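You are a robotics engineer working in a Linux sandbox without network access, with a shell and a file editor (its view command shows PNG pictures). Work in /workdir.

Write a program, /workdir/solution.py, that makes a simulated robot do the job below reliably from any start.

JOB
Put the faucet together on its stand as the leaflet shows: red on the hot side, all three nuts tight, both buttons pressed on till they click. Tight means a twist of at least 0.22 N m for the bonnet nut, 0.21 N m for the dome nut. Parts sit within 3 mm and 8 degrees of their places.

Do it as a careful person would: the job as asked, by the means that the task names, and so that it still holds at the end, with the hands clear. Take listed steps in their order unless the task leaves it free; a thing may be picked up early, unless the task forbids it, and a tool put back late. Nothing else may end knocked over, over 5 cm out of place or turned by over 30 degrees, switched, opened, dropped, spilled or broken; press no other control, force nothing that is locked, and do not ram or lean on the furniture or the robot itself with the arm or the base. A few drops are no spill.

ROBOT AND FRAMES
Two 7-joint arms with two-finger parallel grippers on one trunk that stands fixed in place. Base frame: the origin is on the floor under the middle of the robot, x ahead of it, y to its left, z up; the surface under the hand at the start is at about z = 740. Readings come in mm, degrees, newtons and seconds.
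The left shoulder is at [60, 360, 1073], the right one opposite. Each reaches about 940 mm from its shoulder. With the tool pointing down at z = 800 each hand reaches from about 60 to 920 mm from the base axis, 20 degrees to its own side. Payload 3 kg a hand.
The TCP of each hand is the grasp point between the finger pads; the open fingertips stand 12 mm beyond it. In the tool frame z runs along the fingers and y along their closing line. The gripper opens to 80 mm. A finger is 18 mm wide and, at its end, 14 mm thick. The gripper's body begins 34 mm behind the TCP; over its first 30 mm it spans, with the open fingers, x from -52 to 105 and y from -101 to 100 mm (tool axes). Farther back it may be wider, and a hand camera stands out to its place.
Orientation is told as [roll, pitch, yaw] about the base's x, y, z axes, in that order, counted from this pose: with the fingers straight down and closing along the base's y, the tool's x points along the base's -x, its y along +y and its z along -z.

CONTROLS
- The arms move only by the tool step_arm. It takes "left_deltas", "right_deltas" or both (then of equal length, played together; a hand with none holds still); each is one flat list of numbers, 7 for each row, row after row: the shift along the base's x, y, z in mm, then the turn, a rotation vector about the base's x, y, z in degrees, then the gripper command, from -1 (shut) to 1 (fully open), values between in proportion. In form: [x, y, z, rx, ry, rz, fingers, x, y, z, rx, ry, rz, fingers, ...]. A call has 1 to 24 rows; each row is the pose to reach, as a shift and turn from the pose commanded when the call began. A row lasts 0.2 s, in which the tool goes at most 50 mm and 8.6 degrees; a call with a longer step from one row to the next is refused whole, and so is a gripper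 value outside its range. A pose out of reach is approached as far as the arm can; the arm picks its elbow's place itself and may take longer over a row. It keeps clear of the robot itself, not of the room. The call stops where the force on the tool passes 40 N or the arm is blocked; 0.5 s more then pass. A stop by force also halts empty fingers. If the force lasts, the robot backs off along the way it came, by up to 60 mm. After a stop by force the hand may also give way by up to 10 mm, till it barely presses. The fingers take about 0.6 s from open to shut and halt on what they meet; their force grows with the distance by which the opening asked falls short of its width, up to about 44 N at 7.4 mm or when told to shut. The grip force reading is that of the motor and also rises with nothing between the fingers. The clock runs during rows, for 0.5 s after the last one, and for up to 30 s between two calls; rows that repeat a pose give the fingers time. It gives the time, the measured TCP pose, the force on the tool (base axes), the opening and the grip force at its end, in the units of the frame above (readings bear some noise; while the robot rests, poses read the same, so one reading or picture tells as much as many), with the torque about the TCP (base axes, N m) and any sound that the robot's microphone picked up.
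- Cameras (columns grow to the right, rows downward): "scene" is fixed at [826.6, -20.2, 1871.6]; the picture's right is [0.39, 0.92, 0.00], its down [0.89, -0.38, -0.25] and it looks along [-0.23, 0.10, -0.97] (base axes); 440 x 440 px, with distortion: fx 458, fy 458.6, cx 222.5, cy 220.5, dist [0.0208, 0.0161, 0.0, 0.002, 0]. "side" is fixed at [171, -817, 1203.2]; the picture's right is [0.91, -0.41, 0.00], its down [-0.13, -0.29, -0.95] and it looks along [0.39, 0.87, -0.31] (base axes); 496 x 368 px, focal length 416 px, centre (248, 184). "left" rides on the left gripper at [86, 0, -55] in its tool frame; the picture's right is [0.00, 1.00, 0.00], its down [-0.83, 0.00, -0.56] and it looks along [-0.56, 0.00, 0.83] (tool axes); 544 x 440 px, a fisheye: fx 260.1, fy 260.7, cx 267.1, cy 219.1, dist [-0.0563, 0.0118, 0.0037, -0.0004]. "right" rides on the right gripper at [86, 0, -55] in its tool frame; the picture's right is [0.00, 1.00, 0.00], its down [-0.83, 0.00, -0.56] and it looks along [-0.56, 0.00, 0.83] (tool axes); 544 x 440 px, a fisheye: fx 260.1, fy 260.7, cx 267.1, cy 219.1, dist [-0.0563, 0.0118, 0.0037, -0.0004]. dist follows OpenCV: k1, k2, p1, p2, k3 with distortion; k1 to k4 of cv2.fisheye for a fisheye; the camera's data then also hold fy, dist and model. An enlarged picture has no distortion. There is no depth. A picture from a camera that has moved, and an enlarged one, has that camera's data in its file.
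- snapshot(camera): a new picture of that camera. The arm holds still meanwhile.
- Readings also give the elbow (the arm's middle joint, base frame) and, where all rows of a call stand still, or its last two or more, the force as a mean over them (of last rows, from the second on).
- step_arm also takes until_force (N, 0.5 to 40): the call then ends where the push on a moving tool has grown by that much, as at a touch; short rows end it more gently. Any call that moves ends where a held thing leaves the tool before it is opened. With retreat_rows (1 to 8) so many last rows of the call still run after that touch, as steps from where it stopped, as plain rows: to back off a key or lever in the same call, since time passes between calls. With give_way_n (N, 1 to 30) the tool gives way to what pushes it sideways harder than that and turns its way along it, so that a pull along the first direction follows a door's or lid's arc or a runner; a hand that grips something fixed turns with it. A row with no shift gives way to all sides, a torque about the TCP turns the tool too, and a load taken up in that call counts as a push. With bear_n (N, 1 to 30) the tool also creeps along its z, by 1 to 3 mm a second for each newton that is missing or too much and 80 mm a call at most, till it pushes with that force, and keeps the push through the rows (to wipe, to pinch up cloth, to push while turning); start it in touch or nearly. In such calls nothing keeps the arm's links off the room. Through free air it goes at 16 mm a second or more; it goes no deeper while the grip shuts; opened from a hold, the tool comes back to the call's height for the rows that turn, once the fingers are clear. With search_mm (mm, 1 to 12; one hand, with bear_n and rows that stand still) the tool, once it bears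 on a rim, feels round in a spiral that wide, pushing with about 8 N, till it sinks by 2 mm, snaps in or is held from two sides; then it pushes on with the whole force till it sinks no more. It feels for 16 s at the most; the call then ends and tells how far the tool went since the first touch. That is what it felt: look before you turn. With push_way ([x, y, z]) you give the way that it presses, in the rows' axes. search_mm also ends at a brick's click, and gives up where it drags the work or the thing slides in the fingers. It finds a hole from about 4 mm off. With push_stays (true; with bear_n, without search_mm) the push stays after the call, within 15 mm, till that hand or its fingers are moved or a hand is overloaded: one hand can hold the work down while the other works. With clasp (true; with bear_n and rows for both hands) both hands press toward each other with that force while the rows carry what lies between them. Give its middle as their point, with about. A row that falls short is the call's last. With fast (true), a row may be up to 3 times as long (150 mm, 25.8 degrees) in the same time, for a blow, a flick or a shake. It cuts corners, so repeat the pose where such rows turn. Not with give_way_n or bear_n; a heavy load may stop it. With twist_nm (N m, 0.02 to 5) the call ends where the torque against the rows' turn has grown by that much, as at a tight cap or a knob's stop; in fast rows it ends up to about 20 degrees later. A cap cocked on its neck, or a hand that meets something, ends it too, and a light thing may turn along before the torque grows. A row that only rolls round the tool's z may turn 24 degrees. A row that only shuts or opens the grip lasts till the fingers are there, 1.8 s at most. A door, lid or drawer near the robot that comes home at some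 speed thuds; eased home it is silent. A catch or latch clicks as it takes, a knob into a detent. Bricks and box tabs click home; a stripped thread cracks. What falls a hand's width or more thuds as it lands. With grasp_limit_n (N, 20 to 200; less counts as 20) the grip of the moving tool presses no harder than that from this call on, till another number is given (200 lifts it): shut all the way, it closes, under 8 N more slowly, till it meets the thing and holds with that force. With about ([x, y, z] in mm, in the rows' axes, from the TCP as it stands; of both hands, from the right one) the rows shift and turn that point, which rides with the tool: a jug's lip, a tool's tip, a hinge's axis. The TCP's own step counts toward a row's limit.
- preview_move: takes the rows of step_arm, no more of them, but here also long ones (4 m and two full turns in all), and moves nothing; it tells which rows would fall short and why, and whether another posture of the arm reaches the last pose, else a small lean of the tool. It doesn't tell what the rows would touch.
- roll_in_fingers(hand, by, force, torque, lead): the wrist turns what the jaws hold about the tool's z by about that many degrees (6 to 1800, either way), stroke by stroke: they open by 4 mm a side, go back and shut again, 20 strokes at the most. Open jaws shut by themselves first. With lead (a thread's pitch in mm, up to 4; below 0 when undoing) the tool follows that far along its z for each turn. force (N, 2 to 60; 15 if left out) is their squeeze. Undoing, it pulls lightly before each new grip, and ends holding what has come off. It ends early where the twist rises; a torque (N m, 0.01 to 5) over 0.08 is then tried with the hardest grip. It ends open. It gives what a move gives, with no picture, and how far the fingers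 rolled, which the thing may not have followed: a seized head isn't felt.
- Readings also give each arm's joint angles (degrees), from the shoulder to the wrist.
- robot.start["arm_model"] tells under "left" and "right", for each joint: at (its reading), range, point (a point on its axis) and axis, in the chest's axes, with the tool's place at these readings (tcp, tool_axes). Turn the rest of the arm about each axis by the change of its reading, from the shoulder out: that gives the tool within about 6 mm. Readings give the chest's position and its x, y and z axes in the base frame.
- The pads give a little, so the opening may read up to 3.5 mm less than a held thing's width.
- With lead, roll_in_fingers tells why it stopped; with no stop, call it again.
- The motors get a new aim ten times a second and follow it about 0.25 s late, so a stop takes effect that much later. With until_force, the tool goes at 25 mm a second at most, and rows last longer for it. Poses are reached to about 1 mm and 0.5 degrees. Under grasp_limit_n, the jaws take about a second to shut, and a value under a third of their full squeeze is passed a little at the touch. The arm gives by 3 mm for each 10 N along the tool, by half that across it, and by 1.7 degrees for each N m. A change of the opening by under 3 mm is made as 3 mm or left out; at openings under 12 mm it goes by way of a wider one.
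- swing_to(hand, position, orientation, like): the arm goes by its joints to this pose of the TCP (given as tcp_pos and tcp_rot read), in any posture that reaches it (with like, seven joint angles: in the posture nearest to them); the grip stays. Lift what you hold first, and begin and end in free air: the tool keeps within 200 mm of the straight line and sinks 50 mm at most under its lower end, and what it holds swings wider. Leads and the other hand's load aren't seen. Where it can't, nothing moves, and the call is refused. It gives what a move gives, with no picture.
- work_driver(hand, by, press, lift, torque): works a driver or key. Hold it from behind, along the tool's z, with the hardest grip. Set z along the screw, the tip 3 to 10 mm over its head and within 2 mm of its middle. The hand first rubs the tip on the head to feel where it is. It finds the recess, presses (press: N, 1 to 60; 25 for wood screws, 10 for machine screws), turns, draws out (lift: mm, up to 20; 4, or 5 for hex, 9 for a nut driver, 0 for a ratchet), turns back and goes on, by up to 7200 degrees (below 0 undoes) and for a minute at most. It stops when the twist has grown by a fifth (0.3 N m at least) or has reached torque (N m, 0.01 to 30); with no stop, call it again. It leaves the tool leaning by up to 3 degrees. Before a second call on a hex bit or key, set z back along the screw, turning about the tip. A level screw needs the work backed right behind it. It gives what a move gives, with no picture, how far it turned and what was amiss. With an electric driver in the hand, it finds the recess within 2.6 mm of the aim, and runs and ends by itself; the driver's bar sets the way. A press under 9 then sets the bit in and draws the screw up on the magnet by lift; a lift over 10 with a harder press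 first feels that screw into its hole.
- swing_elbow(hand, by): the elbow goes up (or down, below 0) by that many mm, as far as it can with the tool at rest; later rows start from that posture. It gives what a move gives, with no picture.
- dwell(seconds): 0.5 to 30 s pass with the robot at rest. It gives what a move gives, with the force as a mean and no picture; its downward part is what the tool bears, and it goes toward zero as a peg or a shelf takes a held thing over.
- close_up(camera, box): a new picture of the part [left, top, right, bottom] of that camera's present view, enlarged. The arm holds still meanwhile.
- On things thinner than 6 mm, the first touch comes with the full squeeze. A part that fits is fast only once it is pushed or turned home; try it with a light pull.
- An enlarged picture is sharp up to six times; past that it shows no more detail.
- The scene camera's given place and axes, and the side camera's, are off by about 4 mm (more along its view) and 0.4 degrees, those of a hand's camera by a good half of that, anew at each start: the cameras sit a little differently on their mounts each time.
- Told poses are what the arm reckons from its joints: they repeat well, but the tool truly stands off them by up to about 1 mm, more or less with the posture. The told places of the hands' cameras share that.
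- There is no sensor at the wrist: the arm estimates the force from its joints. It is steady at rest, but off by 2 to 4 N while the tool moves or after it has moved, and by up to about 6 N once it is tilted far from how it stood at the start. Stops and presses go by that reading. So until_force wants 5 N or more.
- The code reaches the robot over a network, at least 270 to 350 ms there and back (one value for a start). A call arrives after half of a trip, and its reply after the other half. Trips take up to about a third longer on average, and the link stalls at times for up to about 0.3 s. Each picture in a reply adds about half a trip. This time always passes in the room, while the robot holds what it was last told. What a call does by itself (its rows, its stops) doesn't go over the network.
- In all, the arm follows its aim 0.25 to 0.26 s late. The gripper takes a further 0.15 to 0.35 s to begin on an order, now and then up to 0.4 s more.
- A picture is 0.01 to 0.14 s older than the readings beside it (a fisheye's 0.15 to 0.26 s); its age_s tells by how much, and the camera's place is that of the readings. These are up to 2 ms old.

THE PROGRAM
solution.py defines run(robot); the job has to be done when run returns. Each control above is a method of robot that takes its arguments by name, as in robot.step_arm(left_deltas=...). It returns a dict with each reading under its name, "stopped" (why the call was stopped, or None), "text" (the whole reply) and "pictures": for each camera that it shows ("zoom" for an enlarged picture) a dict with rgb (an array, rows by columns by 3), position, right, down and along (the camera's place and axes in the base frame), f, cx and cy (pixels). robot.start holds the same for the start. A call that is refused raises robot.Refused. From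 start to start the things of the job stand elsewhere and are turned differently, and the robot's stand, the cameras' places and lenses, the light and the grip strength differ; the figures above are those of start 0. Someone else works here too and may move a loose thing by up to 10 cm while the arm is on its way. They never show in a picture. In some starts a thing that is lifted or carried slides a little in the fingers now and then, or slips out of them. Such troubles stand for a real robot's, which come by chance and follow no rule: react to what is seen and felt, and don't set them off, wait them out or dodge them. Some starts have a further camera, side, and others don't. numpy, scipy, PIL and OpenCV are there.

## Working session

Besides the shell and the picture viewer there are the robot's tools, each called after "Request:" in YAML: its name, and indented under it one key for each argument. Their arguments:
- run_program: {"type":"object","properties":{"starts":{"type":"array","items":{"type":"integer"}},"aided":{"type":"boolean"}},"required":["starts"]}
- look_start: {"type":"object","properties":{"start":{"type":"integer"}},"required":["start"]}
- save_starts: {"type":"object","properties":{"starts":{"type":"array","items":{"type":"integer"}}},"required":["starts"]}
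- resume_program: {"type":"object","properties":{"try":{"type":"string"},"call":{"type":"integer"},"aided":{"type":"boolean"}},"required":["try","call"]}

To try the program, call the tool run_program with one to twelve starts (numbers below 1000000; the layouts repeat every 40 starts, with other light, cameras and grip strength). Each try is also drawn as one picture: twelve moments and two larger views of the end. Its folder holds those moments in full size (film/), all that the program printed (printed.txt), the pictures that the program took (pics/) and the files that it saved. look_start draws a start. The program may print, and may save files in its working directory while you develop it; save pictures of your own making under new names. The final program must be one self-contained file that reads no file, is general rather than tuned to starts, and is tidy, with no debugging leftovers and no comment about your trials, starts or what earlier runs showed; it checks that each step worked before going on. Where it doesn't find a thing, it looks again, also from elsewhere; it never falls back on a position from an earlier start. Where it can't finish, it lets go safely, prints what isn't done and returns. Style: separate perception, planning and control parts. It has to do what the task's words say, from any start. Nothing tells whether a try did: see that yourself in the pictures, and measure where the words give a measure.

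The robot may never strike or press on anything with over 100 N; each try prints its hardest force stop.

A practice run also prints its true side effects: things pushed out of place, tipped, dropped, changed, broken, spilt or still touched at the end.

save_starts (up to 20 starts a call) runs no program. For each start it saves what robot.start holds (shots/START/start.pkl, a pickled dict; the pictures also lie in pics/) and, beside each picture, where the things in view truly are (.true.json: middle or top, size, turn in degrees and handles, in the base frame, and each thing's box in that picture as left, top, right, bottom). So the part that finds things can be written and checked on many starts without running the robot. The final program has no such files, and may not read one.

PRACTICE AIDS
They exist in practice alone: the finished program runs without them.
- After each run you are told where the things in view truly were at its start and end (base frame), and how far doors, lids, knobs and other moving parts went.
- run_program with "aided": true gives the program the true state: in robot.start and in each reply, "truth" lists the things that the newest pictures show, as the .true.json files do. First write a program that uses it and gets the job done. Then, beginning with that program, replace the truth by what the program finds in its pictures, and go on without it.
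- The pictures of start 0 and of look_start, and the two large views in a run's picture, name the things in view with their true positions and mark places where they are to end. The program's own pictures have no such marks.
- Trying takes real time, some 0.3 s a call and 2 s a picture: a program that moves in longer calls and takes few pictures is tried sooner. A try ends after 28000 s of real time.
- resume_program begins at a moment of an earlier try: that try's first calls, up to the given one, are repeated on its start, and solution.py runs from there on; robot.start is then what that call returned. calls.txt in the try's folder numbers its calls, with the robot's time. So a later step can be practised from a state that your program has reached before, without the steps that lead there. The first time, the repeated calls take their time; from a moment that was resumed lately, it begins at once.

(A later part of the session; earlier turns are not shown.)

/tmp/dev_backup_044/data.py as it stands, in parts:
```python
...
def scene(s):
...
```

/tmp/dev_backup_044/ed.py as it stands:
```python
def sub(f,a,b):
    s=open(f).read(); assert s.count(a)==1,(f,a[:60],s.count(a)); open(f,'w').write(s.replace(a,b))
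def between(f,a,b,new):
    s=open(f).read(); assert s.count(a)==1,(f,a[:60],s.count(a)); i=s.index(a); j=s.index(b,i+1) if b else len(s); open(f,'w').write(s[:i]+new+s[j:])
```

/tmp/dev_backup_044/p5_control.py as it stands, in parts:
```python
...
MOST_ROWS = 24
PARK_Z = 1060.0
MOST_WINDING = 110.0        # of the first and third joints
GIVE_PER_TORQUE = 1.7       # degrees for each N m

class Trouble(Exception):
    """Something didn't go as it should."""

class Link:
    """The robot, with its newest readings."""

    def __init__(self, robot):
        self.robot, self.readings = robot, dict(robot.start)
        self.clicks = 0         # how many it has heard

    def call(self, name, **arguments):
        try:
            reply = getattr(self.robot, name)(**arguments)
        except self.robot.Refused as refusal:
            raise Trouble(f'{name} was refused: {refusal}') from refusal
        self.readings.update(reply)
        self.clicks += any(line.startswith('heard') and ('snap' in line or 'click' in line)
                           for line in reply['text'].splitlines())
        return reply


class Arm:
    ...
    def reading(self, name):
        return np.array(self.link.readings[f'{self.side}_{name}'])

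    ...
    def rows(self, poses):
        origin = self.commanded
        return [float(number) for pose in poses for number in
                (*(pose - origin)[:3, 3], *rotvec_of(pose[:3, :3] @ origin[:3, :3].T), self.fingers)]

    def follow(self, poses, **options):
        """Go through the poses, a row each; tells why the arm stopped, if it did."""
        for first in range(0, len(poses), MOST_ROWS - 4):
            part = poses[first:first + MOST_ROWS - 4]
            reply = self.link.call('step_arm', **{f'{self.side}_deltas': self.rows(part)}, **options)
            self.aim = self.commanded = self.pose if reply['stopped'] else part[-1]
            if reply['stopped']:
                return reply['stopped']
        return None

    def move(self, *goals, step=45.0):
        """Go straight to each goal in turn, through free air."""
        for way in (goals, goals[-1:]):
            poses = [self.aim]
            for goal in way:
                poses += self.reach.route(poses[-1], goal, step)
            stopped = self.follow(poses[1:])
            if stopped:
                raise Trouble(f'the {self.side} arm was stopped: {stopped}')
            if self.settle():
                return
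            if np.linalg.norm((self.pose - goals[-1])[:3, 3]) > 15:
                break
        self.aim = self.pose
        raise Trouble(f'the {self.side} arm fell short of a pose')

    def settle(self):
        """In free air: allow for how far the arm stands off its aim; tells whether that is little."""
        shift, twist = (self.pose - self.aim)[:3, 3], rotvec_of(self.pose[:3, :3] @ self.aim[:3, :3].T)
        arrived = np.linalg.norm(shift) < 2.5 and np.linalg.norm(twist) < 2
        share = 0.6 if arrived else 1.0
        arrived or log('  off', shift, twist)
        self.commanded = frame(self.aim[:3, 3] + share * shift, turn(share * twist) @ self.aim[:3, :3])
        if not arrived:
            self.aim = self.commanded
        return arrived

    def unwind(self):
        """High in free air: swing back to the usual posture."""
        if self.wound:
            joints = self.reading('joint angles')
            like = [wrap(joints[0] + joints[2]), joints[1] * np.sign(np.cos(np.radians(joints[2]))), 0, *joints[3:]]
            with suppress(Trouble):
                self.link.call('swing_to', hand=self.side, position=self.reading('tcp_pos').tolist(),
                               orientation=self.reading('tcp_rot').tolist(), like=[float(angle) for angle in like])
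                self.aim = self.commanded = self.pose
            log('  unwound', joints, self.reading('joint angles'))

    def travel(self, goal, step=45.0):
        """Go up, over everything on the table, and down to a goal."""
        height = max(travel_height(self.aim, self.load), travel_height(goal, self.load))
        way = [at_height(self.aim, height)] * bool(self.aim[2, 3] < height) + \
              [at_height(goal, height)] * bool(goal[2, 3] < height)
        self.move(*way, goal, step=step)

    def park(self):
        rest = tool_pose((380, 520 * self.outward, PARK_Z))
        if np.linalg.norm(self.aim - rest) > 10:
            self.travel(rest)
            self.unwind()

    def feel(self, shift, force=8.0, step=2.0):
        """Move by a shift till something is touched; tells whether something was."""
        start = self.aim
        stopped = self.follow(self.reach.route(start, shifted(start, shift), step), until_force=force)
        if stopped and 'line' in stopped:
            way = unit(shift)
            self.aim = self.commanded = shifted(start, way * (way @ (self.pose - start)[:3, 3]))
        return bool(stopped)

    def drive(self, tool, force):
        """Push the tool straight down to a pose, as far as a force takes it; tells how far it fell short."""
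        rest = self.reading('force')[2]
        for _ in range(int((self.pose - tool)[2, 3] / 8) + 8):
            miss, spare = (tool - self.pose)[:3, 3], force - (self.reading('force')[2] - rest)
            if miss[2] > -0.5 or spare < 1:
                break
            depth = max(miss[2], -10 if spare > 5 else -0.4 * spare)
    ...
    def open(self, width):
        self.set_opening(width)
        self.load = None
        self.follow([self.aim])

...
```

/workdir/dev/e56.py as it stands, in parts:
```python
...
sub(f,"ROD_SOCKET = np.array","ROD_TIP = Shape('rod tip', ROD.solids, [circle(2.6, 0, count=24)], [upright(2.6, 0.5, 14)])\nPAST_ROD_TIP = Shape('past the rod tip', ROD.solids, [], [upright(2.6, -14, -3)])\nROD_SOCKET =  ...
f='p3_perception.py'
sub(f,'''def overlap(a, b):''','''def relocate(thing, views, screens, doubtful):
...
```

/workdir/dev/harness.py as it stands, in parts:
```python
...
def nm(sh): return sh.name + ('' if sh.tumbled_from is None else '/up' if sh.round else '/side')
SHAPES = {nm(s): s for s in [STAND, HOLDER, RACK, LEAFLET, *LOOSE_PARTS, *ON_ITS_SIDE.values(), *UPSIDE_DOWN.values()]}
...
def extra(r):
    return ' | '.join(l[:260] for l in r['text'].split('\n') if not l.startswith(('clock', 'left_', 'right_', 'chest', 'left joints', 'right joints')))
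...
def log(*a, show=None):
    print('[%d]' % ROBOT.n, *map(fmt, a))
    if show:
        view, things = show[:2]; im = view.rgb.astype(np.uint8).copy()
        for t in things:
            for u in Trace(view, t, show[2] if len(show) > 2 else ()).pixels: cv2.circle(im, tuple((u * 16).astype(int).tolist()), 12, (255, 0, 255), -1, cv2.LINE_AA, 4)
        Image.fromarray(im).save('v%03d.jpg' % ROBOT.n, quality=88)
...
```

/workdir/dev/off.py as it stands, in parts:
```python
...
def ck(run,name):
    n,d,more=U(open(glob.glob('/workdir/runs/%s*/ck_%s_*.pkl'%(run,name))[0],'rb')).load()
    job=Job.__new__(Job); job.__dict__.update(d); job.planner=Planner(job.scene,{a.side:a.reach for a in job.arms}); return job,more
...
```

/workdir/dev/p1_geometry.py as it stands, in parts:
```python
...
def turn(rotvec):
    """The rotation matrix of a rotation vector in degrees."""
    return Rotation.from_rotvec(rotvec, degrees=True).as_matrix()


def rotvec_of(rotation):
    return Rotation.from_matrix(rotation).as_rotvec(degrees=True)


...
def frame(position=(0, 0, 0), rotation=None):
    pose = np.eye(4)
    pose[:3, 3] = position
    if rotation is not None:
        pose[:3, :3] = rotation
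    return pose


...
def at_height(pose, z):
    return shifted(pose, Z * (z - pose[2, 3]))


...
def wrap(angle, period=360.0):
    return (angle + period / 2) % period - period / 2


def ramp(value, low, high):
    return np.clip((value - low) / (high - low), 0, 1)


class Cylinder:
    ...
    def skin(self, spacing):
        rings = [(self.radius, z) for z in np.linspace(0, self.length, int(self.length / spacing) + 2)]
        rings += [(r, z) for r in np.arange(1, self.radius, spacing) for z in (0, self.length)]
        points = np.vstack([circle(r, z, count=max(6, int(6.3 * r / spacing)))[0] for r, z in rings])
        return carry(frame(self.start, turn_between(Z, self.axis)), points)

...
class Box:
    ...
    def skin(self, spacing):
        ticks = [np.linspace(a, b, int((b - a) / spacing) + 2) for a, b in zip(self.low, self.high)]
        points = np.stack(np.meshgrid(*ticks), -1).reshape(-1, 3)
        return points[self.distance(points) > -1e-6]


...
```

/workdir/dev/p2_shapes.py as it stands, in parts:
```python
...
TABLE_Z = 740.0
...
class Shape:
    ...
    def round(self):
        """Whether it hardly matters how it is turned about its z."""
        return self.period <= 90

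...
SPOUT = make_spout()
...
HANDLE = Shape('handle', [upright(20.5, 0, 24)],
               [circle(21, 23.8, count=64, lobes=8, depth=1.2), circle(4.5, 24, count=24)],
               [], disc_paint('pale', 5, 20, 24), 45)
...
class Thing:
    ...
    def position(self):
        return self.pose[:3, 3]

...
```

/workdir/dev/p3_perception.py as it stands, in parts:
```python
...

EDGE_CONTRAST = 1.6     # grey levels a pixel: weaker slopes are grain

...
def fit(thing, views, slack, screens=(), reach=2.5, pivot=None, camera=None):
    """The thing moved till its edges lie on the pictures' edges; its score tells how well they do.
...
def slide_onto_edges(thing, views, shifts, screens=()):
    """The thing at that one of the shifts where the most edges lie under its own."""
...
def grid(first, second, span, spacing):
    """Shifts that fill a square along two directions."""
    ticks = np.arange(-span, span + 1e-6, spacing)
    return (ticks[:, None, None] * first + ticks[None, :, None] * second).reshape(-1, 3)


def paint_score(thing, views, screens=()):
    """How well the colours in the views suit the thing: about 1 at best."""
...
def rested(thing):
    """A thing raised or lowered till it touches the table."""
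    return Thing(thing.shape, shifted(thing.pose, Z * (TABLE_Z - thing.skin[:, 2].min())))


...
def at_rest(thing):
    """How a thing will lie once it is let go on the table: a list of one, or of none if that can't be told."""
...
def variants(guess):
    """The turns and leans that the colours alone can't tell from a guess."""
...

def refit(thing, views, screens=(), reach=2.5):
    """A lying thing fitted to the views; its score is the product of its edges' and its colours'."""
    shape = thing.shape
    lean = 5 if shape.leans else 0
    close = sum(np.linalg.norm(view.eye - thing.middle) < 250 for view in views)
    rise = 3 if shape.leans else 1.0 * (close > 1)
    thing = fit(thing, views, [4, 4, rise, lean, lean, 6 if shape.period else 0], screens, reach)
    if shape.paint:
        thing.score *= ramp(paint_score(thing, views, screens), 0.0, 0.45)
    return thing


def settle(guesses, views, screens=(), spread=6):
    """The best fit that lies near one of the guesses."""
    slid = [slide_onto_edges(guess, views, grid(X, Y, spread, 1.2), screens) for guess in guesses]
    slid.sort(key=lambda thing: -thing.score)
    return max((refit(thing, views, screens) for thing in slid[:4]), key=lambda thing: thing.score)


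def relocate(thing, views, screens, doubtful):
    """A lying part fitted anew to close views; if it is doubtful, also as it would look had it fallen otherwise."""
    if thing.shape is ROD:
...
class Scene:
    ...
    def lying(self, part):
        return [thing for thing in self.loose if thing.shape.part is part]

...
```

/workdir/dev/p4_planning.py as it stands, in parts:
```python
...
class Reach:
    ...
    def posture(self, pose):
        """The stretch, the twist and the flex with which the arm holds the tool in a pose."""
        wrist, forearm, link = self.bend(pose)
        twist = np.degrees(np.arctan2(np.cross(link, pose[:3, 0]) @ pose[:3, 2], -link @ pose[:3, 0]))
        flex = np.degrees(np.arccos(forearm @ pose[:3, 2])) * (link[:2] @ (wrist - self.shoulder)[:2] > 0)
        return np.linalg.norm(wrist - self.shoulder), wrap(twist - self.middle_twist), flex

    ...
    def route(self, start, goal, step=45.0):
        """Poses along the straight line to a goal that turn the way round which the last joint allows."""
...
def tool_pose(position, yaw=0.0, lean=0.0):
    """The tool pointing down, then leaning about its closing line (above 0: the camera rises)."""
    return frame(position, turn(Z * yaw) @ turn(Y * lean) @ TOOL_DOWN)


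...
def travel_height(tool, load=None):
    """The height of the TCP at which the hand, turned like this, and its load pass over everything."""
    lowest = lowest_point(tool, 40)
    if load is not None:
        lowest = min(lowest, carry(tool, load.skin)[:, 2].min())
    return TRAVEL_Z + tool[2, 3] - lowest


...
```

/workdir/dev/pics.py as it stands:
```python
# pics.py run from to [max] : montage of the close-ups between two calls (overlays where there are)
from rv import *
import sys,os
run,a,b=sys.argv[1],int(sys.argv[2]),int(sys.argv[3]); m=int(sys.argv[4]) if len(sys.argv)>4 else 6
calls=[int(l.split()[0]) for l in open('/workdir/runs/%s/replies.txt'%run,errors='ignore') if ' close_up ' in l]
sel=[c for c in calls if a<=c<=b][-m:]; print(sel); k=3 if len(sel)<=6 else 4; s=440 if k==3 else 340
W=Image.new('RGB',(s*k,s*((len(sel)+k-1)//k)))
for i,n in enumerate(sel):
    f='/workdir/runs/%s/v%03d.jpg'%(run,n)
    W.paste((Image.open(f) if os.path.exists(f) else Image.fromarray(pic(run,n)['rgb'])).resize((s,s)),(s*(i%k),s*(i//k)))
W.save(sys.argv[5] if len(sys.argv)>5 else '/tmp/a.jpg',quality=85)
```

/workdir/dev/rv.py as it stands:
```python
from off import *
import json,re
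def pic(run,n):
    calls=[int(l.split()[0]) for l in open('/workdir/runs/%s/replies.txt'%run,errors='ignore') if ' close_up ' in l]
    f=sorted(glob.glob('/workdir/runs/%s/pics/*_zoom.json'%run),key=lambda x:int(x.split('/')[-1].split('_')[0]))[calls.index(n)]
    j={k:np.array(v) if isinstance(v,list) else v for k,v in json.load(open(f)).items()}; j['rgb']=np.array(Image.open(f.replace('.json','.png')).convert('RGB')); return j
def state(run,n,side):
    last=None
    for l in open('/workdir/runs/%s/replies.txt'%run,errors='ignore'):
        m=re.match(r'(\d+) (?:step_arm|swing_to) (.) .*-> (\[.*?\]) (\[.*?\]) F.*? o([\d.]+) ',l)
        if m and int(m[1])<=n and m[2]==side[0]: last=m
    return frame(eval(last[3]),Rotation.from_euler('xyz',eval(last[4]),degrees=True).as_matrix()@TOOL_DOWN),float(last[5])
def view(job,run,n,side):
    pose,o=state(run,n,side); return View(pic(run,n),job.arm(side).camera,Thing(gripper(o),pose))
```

View /tmp/a.jpg

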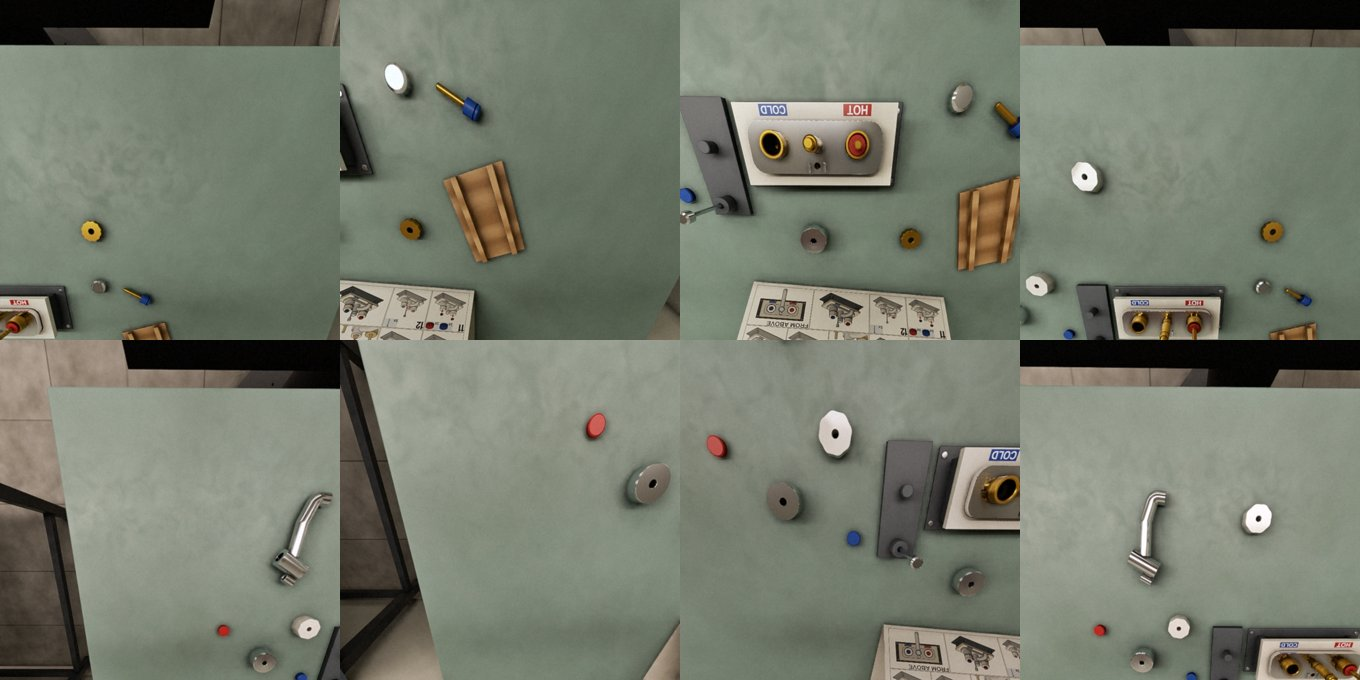

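```bash
cd /workdir/dev; export OMP_NUM_THREADS=1; cat > t35.py <<'EOF'
from rv import *
for k in range(7,14):
    job,_=ck('046_start14','step%d'%k); print(k,[(nm(t.shape),t.position.round().tolist(),round(float(t.score),2)) for t in job.scene.lying(HANDLE)])
EOF
python t35.py; grep -av "^ *$" ../runs/046_start14/printed.txt | awk '/checkpoint step8/{f=1} /checkpoint step13/{f=0} f' | grep -av "drive\|aligned\|sank\|in hand\|gripped" | cut -c1-150 | head -30
```

```text
7 [('handle', [379.0, -29.0, 740.0], 0.78), ('handle', [567.0, -158.0, 740.0], 0.64)]
8 [('handle', [379.0, -29.0, 740.0], 0.78), ('handle', [567.0, -158.0, 740.0], 0.64)]
9 [('handle', [567.0, -158.0, 740.0], 0.64), ('handle/side', [891.0, 326.0, 760.0], 0.3)]
10 [('handle', [567.0, -158.0, 740.0], 0.64), ('handle/side', [891.0, 326.0, 760.0], 0.3)]
11 [('handle', [567.0, -158.0, 740.0], 0.64), ('handle/side', [891.0, 326.0, 760.0], 0.3)]
12 [('handle', [567.0, -158.0, 740.0], 0.64), ('handle/side', [891.0, 326.0, 760.0], 0.3)]
13 [('handle/side', [891.0, 326.0, 760.0], 0.3)]
[686] checkpoint step8
[686] shut in
[686] pick spout@[ 462.3 -193.3  755.8] y-30.0 t90.0 s0.00 left yaw -22 lean 3 cost 7.70
Trouble: the spout has moved.
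[692] TROUBLE 1.21 times; it has an f, cx and cy of its own
[696] shut in
[696] pick spout@[ 460.  -193.5  756.3] y-30.7 t90.7 s0.00 left yaw -22 lean 13 cost 7.75
[712]   offered spout@[547.2   7.  980.3] y-29.3 t41.5 s0.25 [-1.79 -1.78 -0.37]
[714]   offered spout@[547.6   6.6 979.6] y-29.8 t40.6 s0.24 [-1.12 -2.52 -0.79]
Trouble: the spout was not seen in the other hand.
[714] TROUBLE 1.81 times; it has an f, cx and cy of its own
[716] set down at [ 458.68 -220.31  755.83]
   [717] left hand out of reach, approached as far as the arm can: row 4 (row 4: the arm 
Trouble: the left arm was stopped: stopped in row 5 (left hand): the held thing left the tool; the commanded pose is now the measured one.
[717] TROUBLE left hand out of reach, approached as far as the arm can: row 4 (row 4: the arm would meet the other arm; short by 8.0 mm and 2.0 degree
[722]   off [ -0.1 -10.    3.8] [-0.6 -0.3 -0.1]
[724]   off [ 4.7  3.1 -2. ] [ 0.49 -1.3  -0.1 ]
[741] survey; missing [] 3
[741] pick spout@[362.2 -64.  770.3] y158.5 t89.8 s0.46 right yaw 167 lean 10 cost 7.39
[757]   offered spout@[455.9 -16.9 981.9] y163.7 t43.3 s0.79 [-1.29  0.38 -0.4 ]
[759]   offered spout@[455.8 -16.6 982.1] y163.9 t43.5 s0.79 [-1.22  0.74  0.08]
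[790]   released at 14.30 clicks 0
[797]   pressed the spout left 0.90 clicks 0 err [ 1.8 -0.8 -1.9] tilt 2
[797] checkpoint step9
[797] pick dome nut@[572.4 287.9 740. ] y0.0 t0.0 s0.45 left yaw -60 lean 0 cost 1.96
[821]   released at 73.21 clicks 0
[828]   pressed the dome nut left 9.50 clicks 0 
[955]   tight 2190.00 of 2280.00 [-0.17 -0.12 -0.14 -0.2  -0.06  0.1   0.13 -0.02 -0.18  0.27  0.1  -0.05] -0.16 0.08
[963]   pressed the dome nut left 0.50 clicks 0 
[963] checkpoint step10
```

```bash
cd /workdir/dev; export OMP_NUM_THREADS=1; python pics.py 046_start14 700 714 6; grep -av "^ *$" ../runs/046_start14/printed.txt | awk '/^\[(69[0-9]|70[0-9]|71[0-6])\]/' | grep -a "in hand\|gripped" | cut -c1-170
```

```text
[701, 705, 707, 709, 712, 714]
[704]   gripped 18.40 44.0
[705]   in hand spout@[ 466.7 -195.6  746.9] y-29.7 t90.9 s0.58 shift [-3.    0.1   3.22] turn 0.50 err [ 7.2 -1.2 -2.3] tilt 90
[707]   in hand spout@[ 468.3 -196.8  774.1] y-29.7 t90.8 s0.60 shift [-2.3  -0.06  2.29] turn 0.04 err [ 8.7 -2.3 -5.2] tilt 90
[709]   in hand spout@[548.9   6.6 982.8] y-29.3 t45.2 s0.49 shift [ 0.51  1.64 -1.53] turn 0.48 err [ 7.8 -3.9 -4.3] tilt 45
[716]   in hand spout@[550.3   5.5 979.9] y-29.1 t45.2 s0.60 shift [-1.69  0.45  2.08] turn 0.64 err [ 9.4 -6.3 -6.8] tilt 45
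```

View /tmp/a.jpg

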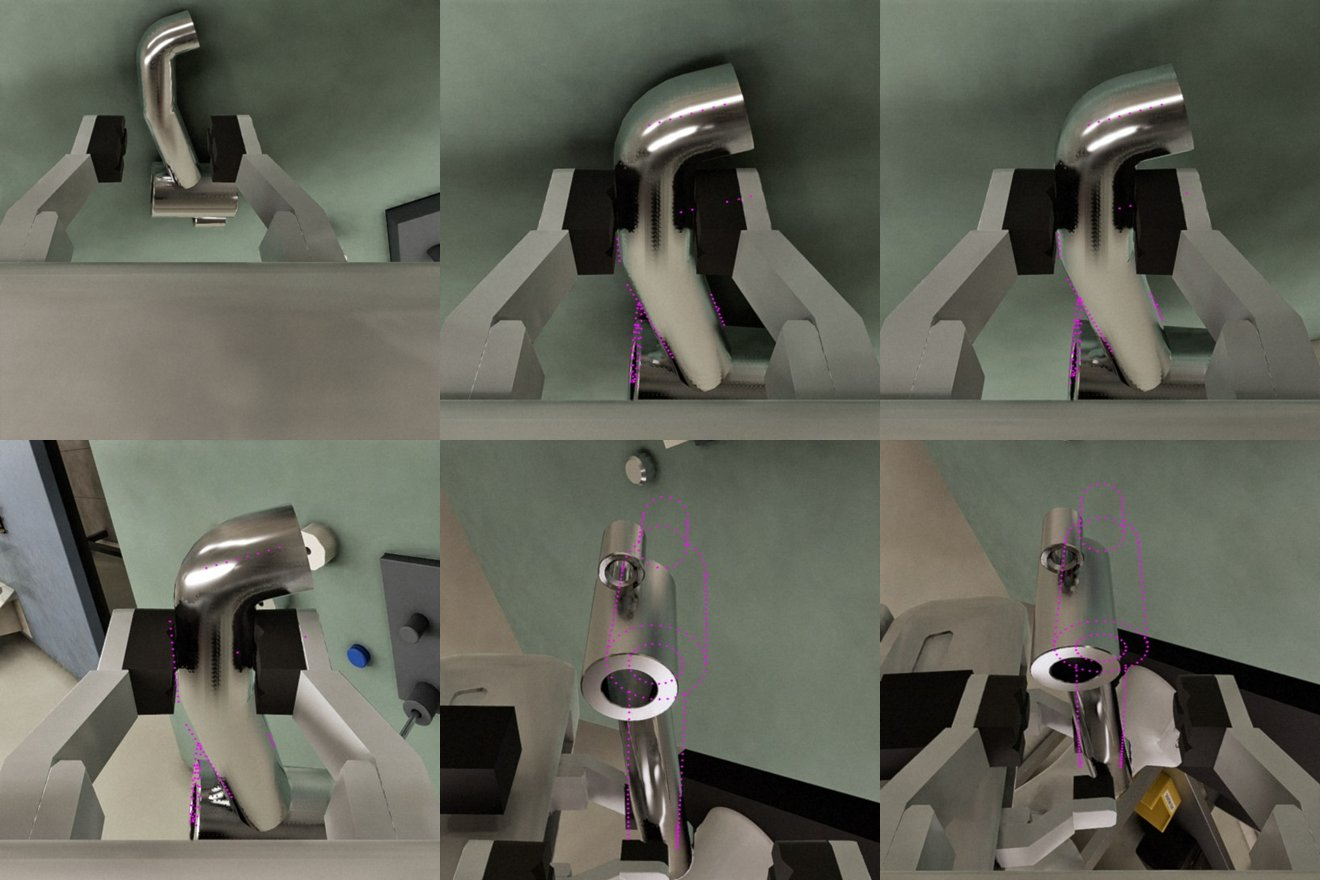

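```bash
cd /workdir/dev; export OMP_NUM_THREADS=1; cp -r /workdir/dev /tmp/dev_backup_046; cat > e59.py <<'EOF'
from ed import *
f='p5_control.py'
sub(f,'''class Link:
''','''class Shortfall(Trouble):
    """An arm didn't get to a pose."""


class Link:
''')
between(f,"    def follow(self, poses, **options):","    def settle(self):",'''    def follow(self, poses, **options):
        """Go through the poses, a row each; tells why the arm stopped, if it did."""
        for first in range(0, len(poses), MOST_ROWS - 4):
            part = poses[first:first + MOST_ROWS - 4]
            reply = self.link.call('step_arm', **{f'{self.side}_deltas': self.rows(part)}, **options)
            short = 'out of reach' in reply['text'] and np.linalg.norm((self.pose - part[-1])[:3, 3]) > 8
            self.aim = self.commanded = self.pose if reply['stopped'] or short else part[-1]
            if reply['stopped']:
                return reply['stopped']
            if short:
                log('  short', extra(reply)[:150], self.reading('joint angles'))
                raise Shortfall(f'the {self.side} arm can not reach a pose')
        return None

    def move(self, *goals, step=45.0):
        """Go straight to each goal in turn, through free air."""
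        for way in (goals, goals[-1:]):
            poses = [self.aim]
            for goal in way:
                poses += self.reach.route(poses[-1], goal, step)
            stopped = self.follow(poses[1:])
            if stopped:
                raise Trouble(f'the {self.side} arm was stopped: {stopped}')
            if self.settle():
                return
            if np.linalg.norm((self.pose - goals[-1])[:3, 3]) > 15:
                break
        self.aim = self.pose
        raise Shortfall(f'the {self.side} arm fell short of a pose')

''')
between(f,"    def unwind(self):","    def feel(self",'''    def unwind(self):
        """If the arm is wound up: go high up and swing back to the usual posture."""
        if not self.wound:
            return
        height = travel_height(self.aim, self.load) + SWING_ROOM
        for _ in range(12):         # at a joint's end it gets there only bit by bit
            if self.aim[2, 3] < height - 1:
                with suppress(Shortfall):
                    self.move(at_height(self.aim, height), step=20)
        joints = self.reading('joint angles')
        like = [wrap(joints[0] + joints[2]), joints[1] * np.sign(np.cos(np.radians(joints[2]))), 0, *joints[3:]]
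        for shift in (0, 0, 40), (-60, 0, 40), (-60, 80 * self.outward, 0), (-140, 40 * self.outward, 80):
            if self.wound and self.aim[2, 3] > height - 40:
                with suppress(Trouble):
                    self.link.call('swing_to', hand=self.side, position=(self.reading('tcp_pos') + shift).tolist(),
                                   orientation=self.reading('tcp_rot').tolist(), like=[float(angle) for angle in like])
                    self.aim = self.commanded = self.pose
                log('  unwound', joints, self.reading('joint angles'))

    def travel(self, goal):
        """Go up, over everything on the table, and down to a goal."""
        height = max(travel_height(self.aim, self.load), travel_height(goal, self.load))
        over = at_height(goal, max(height, goal[2, 3]))
        try:
            self.move(*[at_height(self.aim, height)] * bool(self.aim[2, 3] < height), over)
        except Shortfall:
            if not self.wound:
                raise
        self.unwind()
        if self.aim[2, 3] < height - 5:
            raise Shortfall(f'the {self.side} arm can not get up')
        for pose in over, goal:
            if not np.allclose(self.aim, pose, atol=0.01):
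                self.move(pose)

    def park(self):
        rest = tool_pose((380, 520 * self.outward, PARK_Z))
        if np.linalg.norm(self.aim - rest) > 10:
            self.travel(rest)

''')
sub(f,"PARK_Z = 1060.0\n","PARK_Z = 1060.0\nSWING_ROOM = 110.0          # how far over its travel height the hand is for a swing\n")
sub(f,'''            raise Trouble(f'{name} was refused: {refusal}') from refusal''','''            log('  refused', str(refusal)[:300])
            raise Trouble(f'{name} was refused: {refusal}') from refusal''')

f='p3_perception.py'
between(f,"def refit(thing, views, screens=(), reach=2.5):","def settle(guesses",'''def refit(thing, views, screens=(), reach=2.5):
    """A lying thing fitted to the views; its score is the product of its edges' and its colours'.

    A long one counts as lying flat unless it clearly leans: chrome looks thinner than it is, and so farther.
    """
    shape = thing.shape
    close = sum(np.linalg.norm(view.eye - thing.middle) < 250 for view in views)
    level = [4, 4, 1.0 * (close > 1 and shape is not SPOUT), 0, 0, 6 if shape.period else 0]
    fits = [fit(flat, views, level, screens, reach) for flat in (at_rest(thing) if shape.leans else [thing])]
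    if shape.leans:
        leaning = fit(thing, views, [4, 4, 3, 5, 5, 6], screens, reach)
        if leaning.skin[:, 2].min() < TABLE_Z - 1.5:
            leaning = fit(rested(leaning), views, level, screens, reach)
        if not fits or leaning.score > fits[0].score + LEAN_MARGIN[shape is SPOUT]:
            fits = [leaning]
    if shape.paint:
        fits[0].score *= ramp(paint_score(fits[0], views, screens), 0.0, 0.45)
    return fits[0]


''')
sub(f,"EDGE_CONTRAST = 1.6 ","LEAN_MARGIN = 0.04, 0.12\nEDGE_CONTRAST = 1.6 ")
EOF
python e59.py; cat > t36.py <<'EOF'
# flat against free fits of lying spouts and plates, on the logged pick views
from rv import *
import sys,os
def truths(run,n):
    L=open('/workdir/runs/%s/replies.txt'%run,errors='ignore').read().split('\n')
    i=next(i for i,l in enumerate(L) if l.startswith('%d close_up'%n)); return eval(L[i+1][9:])
def one(run):
    out=[]
    try: job,_=ck(run,'step1')
    except Exception: return out
    calls=[int(l.split()[0]) for l in open('/workdir/runs/%s/replies.txt'%run,errors='ignore') if ' close_up ' in l]
    text=open('/workdir/runs/%s/printed.txt'%run,errors='ignore').read()
    for m in re.finditer(r'\[(\d+)\] pick (spout|deck plate)@\[ *([-\d.]+) +([-\d.]+) +([-\d.]+) *\] y([-\d.]+) t([-\d.]+) s[\d.]+ (left|right)',text):
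        n=int(m[1]); sel=[c for c in calls if c>n][1:3]; side=m[8]; shape=SHAPES[m[2]]
        if sel[1]-sel[0]>3: continue
        views=[view(job,run,c,side) for c in sel]
        res=[]
        guesses=[Thing(shape,frame((float(m[3]),float(m[4]),740),turn(Z*float(m[6])))@r) for r in shape.rests]
        tr=[t for t in truths(run,sel[1]) if shape.name.split()[-1] in t[0]]
        for k in (1,2):
            vs=views[:k]
            flat=max((fit(slide_onto_edges(g,vs,grid(X,Y,8,1.2)),vs,[4,4,0,0,0,6]) for g in guesses),key=lambda t:t.score)
            frees=[fit(slide_onto_edges(g,vs,grid(X,Y,6,1.2)),vs,[4,4,3,5,5,6]) for g in [flat]+variants(flat)[3:][:12]]
            frees=[fit(rested(t),vs,[4,4,0,0,0,6]) if t.skin[:,2].min()<738.5 else t for t in frees]
            free=max(frees,key=lambda t:t.score)
            res.append('flat %.2f free %.2f (dz %.1f turn %.1f)'%(flat.score,free.score,(free.middle-flat.middle)[2],np.linalg.norm(rotvec_of(free.pose[:3,:3]@flat.pose[:3,:3].T))))
        out.append('%s %d %s true z,tilt %s: %s'%(run,n,m[2][:5],[(t[1][2],t[2]) for t in tr],' | '.join(res)))
    return out
from multiprocessing import Pool
for r in Pool(2).imap(one,[os.path.basename(d) for d in sorted(glob.glob('/workdir/runs/04[56]_*'))]):
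    for l in r: print(l,flush=True)
EOF
time python t36.py 2>&1 | sort -k3,3 -s | cut -c1-160
```

```text
045_start0 80 deck  true z,tilt [(747.0, 0)]: flat 0.78 free 0.85 (dz 1.5 turn 1.0) | flat 0.62 free 0.79 (dz 1.6 turn 0.9)
045_start10 84 deck  true z,tilt [(747.0, 0)]: flat 0.69 free 0.74 (dz 1.0 turn 0.2) | flat 0.63 free 0.73 (dz 1.3 turn 1.6)
045_start10 102 deck  true z,tilt [(747.0, 0)]: flat 0.87 free 0.89 (dz 0.7 turn 0.5) | flat 0.71 free 0.78 (dz 1.2 turn 1.0)
045_start11 97 deck  true z,tilt [(759.0, 16)]: flat 0.31 free 0.73 (dz 12.3 turn 12.9) | flat 0.21 free 0.75 (dz 13.4 turn 15.3)
045_start11 117 deck  true z,tilt [(747.0, 0)]: flat 0.71 free 0.83 (dz 2.0 turn 0.6) | flat 0.57 free 0.69 (dz 1.7 turn 2.0)
045_start12 84 deck  true z,tilt [(747.0, 0)]: flat 0.86 free 0.87 (dz 0.5 turn 0.8) | flat 0.79 free 0.81 (dz 0.6 turn 0.5)
045_start13 95 deck  true z,tilt [(747.0, 0)]: flat 0.81 free 0.84 (dz 0.6 turn 0.8) | flat 0.48 free 0.61 (dz 3.5 turn 1.9)
045_start13 114 deck  true z,tilt [(747.0, 0)]: flat 0.82 free 0.83 (dz 0.5 turn 1.0) | flat 0.72 free 0.75 (dz 0.5 turn 1.2)
045_start16 81 deck  true z,tilt [(747.0, 0)]: flat 0.63 free 0.65 (dz 0.4 turn 0.7) | flat 0.57 free 0.62 (dz 0.6 turn 0.2)
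045_start16 101 deck  true z,tilt [(747.0, 0)]: flat 0.77 free 0.83 (dz 1.0 turn 1.0) | flat 0.64 free 0.80 (dz 1.4 turn 0.9)
045_start7 100 deck  true z,tilt [(747.0, 0)]: flat 0.34 free 0.81 (dz 10.3 turn 5.9) | flat 0.20 free 0.44 (dz 10.4 turn 5.9)
045_start7 110 deck  true z,tilt []: flat 0.02 free 0.07 (dz 11.8 turn 25.5) | flat 0.03 free 0.08 (dz 14.9 turn 23.7)
045_start7 114 deck  true z,tilt [(747.0, 0)]: flat 0.80 free 0.86 (dz 1.3 turn 0.5) | flat 0.69 free 0.81 (dz 1.5 turn 0.9)
045_start9 100 deck  true z,tilt [(750.0, 6)]: flat 0.51 free 0.85 (dz 4.4 turn 5.3) | flat 0.45 free 0.83 (dz 4.2 turn 4.1)
045_start9 119 deck  true z,tilt [(747.0, 0)]: flat 0.75 free 0.84 (dz 1.5 turn 0.5) | flat 0.71 free 0.79 (dz 1.3 turn 0.5)
046_start10 80 deck  true z,tilt [(750.0, 2)]: flat 0.42 free 0.77 (dz 4.7 turn 2.7) | flat 0.35 free 0.74 (dz 4.6 turn 2.4)
046_start10 99 deck  true z,tilt [(747.0, 0)]: flat 0.77 free 0.81 (dz 1.1 turn 1.0) | flat 0.66 free 0.69 (dz 0.9 turn 1.4)
046_start11 102 deck  true z,tilt [(759.0, 16)]: flat 0.27 free 0.74 (dz 12.3 turn 13.1) | flat 0.26 free 0.76 (dz 13.2 turn 15.0)
046_start11 122 deck  true z,tilt [(747.0, 0)]: flat 0.75 free 0.86 (dz 2.3 turn 1.4) | flat 0.60 free 0.74 (dz 2.0 turn 1.4)
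046_start12 90 deck  true z,tilt [(747.0, 0)]: flat 0.87 free 0.89 (dz 0.7 turn 0.8) | flat 0.74 free 0.76 (dz 0.5 turn 0.9)
046_start14 100 deck  true z,tilt [(756.0, 21)]: flat 0.25 free 0.81 (dz 10.7 turn 19.3) | flat 0.29 free 0.80 (dz 10.4 turn 20.6)
046_start14 120 deck  true z,tilt [(747.0, 0)]: flat 0.78 free 0.83 (dz 1.2 turn 1.1) | flat 0.64 free 0.73 (dz 1.7 turn 1.5)
046_start16 83 deck  true z,tilt [(747.0, 0)]: flat 0.63 free 0.67 (dz 0.9 turn 0.9) | flat 0.61 free 0.66 (dz 0.7 turn 0.1)
046_start16 117 deck  true z,tilt [(747.0, 0)]: flat 0.64 free 0.70 (dz 1.9 turn 0.6) | flat 0.57 free 0.65 (dz 0.9 turn 0.2)
046_start16 136 deck  true z,tilt [(747.0, 0)]: flat 0.66 free 0.70 (dz 0.7 turn 1.8) | flat 0.60 free 0.62 (dz 1.6 turn 3.7)
046_start17 96 deck  true z,tilt [(757.0, 7)]: flat 0.35 free 0.95 (dz 11.2 turn 7.3) | flat 0.27 free 0.91 (dz 10.9 turn 7.3)
046_start17 116 deck  true z,tilt [(747.0, 0)]: flat 0.85 free 0.90 (dz 1.0 turn 0.2) | flat 0.76 free 0.84 (dz 1.1 turn 0.7)
046_start18 92 deck  true z,tilt [(747.0, 0)]: flat 0.79 free 0.85 (dz 2.2 turn 1.1) | flat 0.59 free 0.83 (dz 1.5 turn 1.1)
046_start18 109 deck  true z,tilt [(747.0, 0)]: flat 0.80 free 0.92 (dz 2.1 turn 0.4) | flat 0.68 free 0.87 (dz 1.8 turn 0.4)
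045_start0 221 spout true z,tilt [(753.0, 90)]: flat 0.62 free 0.63 (dz 1.7 turn 1.9) | flat 0.60 free 0.66 (dz -0.2 turn 1.7)
045_start0 604 spout true z,tilt [(753.0, 90)]: flat 0.65 free 0.61 (dz 7.2 turn 9.1) | flat 0.61 free 0.61 (dz -0.2 turn 1.4)
045_start10 293 spout true z,tilt [(753.0, 90)]: flat 0.51 free 0.58 (dz 3.8 turn 3.3) | flat 0.51 free 0.50 (dz 6.0 turn 8.4)
045_start11 257 spout true z,tilt [(753.0, 90)]: flat 0.73 free 0.74 (dz 1.0 turn 0.8) | flat 0.66 free 0.69 (dz 0.8 turn 0.4)
045_start11 606 spout true z,tilt [(753.0, 90)]: flat 0.64 free 0.62 (dz 0.9 turn 2.2) | flat 0.61 free 0.51 (dz 6.5 turn 8.7)
045_start11 614 spout true z,tilt [(753.0, 90)]: flat 0.69 free 0.71 (dz 0.0 turn 1.0) | flat 0.59 free 0.51 (dz 9.1 turn 10.5)
045_start11 638 spout true z,tilt [(753.0, 90)]: flat 0.57 free 0.61 (dz 4.6 turn 5.9) | flat 0.52 free 0.51 (dz 7.7 turn 9.8)
045_start12 294 spout true z,tilt [(753.0, 90)]: flat 0.65 free 0.70 (dz 1.7 turn 2.9) | flat 0.63 free 0.65 (dz 0.0 turn 2.0)
045_start13 561 spout true z,tilt [(753.0, 90)]: flat 0.67 free 0.63 (dz 3.1 turn 3.2) | flat 0.64 free 0.59 (dz 1.6 turn 2.1)
045_start13 581 spout true z,tilt [(753.0, 90)]: flat 0.68 free 0.62 (dz 5.6 turn 7.7) | flat 0.62 free 0.63 (dz -0.5 turn 0.5)
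045_start16 233 spout true z,tilt [(753.0, 90)]: flat 0.48 free 0.50 (dz 8.8 turn 12.4) | flat 0.45 free 0.51 (dz 1.8 turn 3.0)
045_start16 610 spout true z,tilt [(753.0, 90)]: flat 0.66 free 0.58 (dz 5.3 turn 6.8) | flat 0.56 free 0.53 (dz 0.8 turn 1.9)
045_start7 574 spout true z,tilt [(753.0, 90)]: flat 0.50 free 0.73 (dz 1.7 turn 1.9) | flat 0.46 free 0.51 (dz 2.7 turn 3.9)
045_start7 600 spout true z,tilt [(753.0, 90)]: flat 0.52 free 0.57 (dz 8.4 turn 12.2) | flat 0.56 free 0.51 (dz 2.0 turn 2.8)
045_start7 642 spout true z,tilt [(753.0, 90)]: flat 0.49 free 0.55 (dz 7.7 turn 7.6) | flat 0.55 free 0.51 (dz 4.3 turn 4.3)
045_start7 661 spout true z,tilt [(753.0, 90)]: flat 0.65 free 0.60 (dz 5.6 turn 7.2) | flat 0.56 free 0.62 (dz 0.7 turn 0.4)
045_start7 671 spout true z,tilt [(753.0, 90)]: flat 0.63 free 0.68 (dz 5.3 turn 6.7) | flat 0.55 free 0.59 (dz 0.5 turn 0.3)
045_start9 244 spout true z,tilt [(753.0, 90)]: flat 0.68 free 0.60 (dz 3.7 turn 4.9) | flat 0.63 free 0.67 (dz 0.6 turn 2.8)
045_start9 598 spout true z,tilt [(753.0, 90)]: flat 0.53 free 0.64 (dz 2.1 turn 3.7) | flat 0.56 free 0.53 (dz 5.5 turn 8.1)
046_start10 697 spout true z,tilt [(753.0, 90)]: flat 0.63 free 0.65 (dz 0.8 turn 1.9) | flat 0.48 free 0.53 (dz 1.4 turn 2.3)
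046_start10 728 spout true z,tilt [(753.0, 90)]: flat 0.52 free 0.59 (dz 11.5 turn 9.9) | flat 0.49 free 0.52 (dz 1.5 turn 0.7)
046_start10 773 spout true z,tilt [(753.0, 90)]: flat 0.59 free 0.60 (dz 3.0 turn 0.9) | flat 0.58 free 0.52 (dz 5.0 turn 6.6)
046_start10 782 spout true z,tilt [(753.0, 90)]: flat 0.61 free 0.53 (dz 8.3 turn 7.5) | flat 0.57 free 0.49 (dz 2.6 turn 2.0)
046_start10 803 spout true z,tilt [(753.0, 90)]: flat 0.63 free 0.63 (dz 6.6 turn 9.8) | flat 0.55 free 0.49 (dz 5.7 turn 7.3)
046_start11 276 spout true z,tilt [(753.0, 90)]: flat 0.68 free 0.73 (dz 1.3 turn 3.5) | flat 0.62 free 0.68 (dz 1.4 turn 2.7)
046_start11 662 spout true z,tilt [(753.0, 90)]: flat 0.64 free 0.59 (dz 2.2 turn 3.1) | flat 0.59 free 0.52 (dz 7.0 turn 9.9)
046_start11 673 spout true z,tilt [(753.0, 90)]: flat 0.63 free 0.69 (dz 2.0 turn 2.7) | flat 0.66 free 0.67 (dz 0.2 turn 1.4)
046_start11 692 spout true z,tilt [(753.0, 90)]: flat 0.61 free 0.59 (dz 4.8 turn 6.3) | flat 0.57 free 0.62 (dz 0.0 turn 0.5)
046_start12 224 spout true z,tilt [(753.0, 90)]: flat 0.75 free 0.74 (dz 0.6 turn 1.0) | flat 0.64 free 0.61 (dz 1.6 turn 2.9)
046_start14 313 spout true z,tilt [(753.0, 90)]: flat 0.72 free 0.77 (dz 1.2 turn 1.5) | flat 0.63 free 0.66 (dz 0.0 turn 0.7)
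046_start14 686 spout true z,tilt [(753.0, 90)]: flat 0.52 free 0.55 (dz 10.5 turn 13.4) | flat 0.61 free 0.54 (dz 1.2 turn 1.5)
046_start14 696 spout true z,tilt [(753.0, 90)]: flat 0.53 free 0.48 (dz 8.5 turn 11.5) | flat 0.56 free 0.51 (dz 1.4 turn 0.9)
046_start14 741 spout true z,tilt [(767.0, 86)]: flat 0.48 free 0.56 (dz 11.4 turn 9.2) | flat 0.36 free 0.53 (dz 13.5 turn 8.2)
046_start16 671 spout true z,tilt [(753.0, 90)]: flat 0.51 free 0.57 (dz 6.7 turn 8.9) | flat 0.49 free 0.47 (dz 7.0 turn 9.8)
046_start17 668 spout true z,tilt [(753.0, 90)]: flat 0.37 free 0.57 (dz 4.6 turn 6.4) | flat 0.55 free 0.55 (dz 0.6 turn 0.3)
046_start17 676 spout true z,tilt [(753.0, 90)]: flat 0.62 free 0.63 (dz 8.3 turn 10.6) | flat 0.58 free 0.57 (dz 4.8 turn 8.0)
046_start17 707 spout true z,tilt [(753.0, 90)]: flat 0.52 free 0.61 (dz 1.9 turn 2.8) | flat 0.56 free 0.72 (dz 0.8 turn 2.3)
046_start17 724 spout true z,tilt [(753.0, 90)]: flat 0.66 free 0.60 (dz 6.2 turn 8.4) | flat 0.65 free 0.65 (dz -0.2 turn 0.4)
046_start17 789 spout true z,tilt []: flat 0.00 free 0.00 (dz 0.0 turn 0.0) | flat 0.54 free 0.53 (dz 3.3 turn 9.6)
046_start17 822 spout true z,tilt []: flat 0.26 free 0.33 (dz 11.2 turn 8.8) | flat 0.20 free 0.28 (dz 8.9 turn 11.7)
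046_start18 212 spout true z,tilt [(760.0, 90)]: flat 0.60 free 0.77 (dz 8.0 turn 10.7) | flat 0.54 free 0.60 (dz 7.1 turn 8.4)
046_start18 601 spout true z,tilt [(753.0, 90)]: flat 0.70 free 0.64 (dz 7.2 turn 8.9) | flat 0.67 free 0.61 (dz 1.4 turn 0.6)
real	0m54.574s
user	1m42.708s
sys	0m0.509s
```

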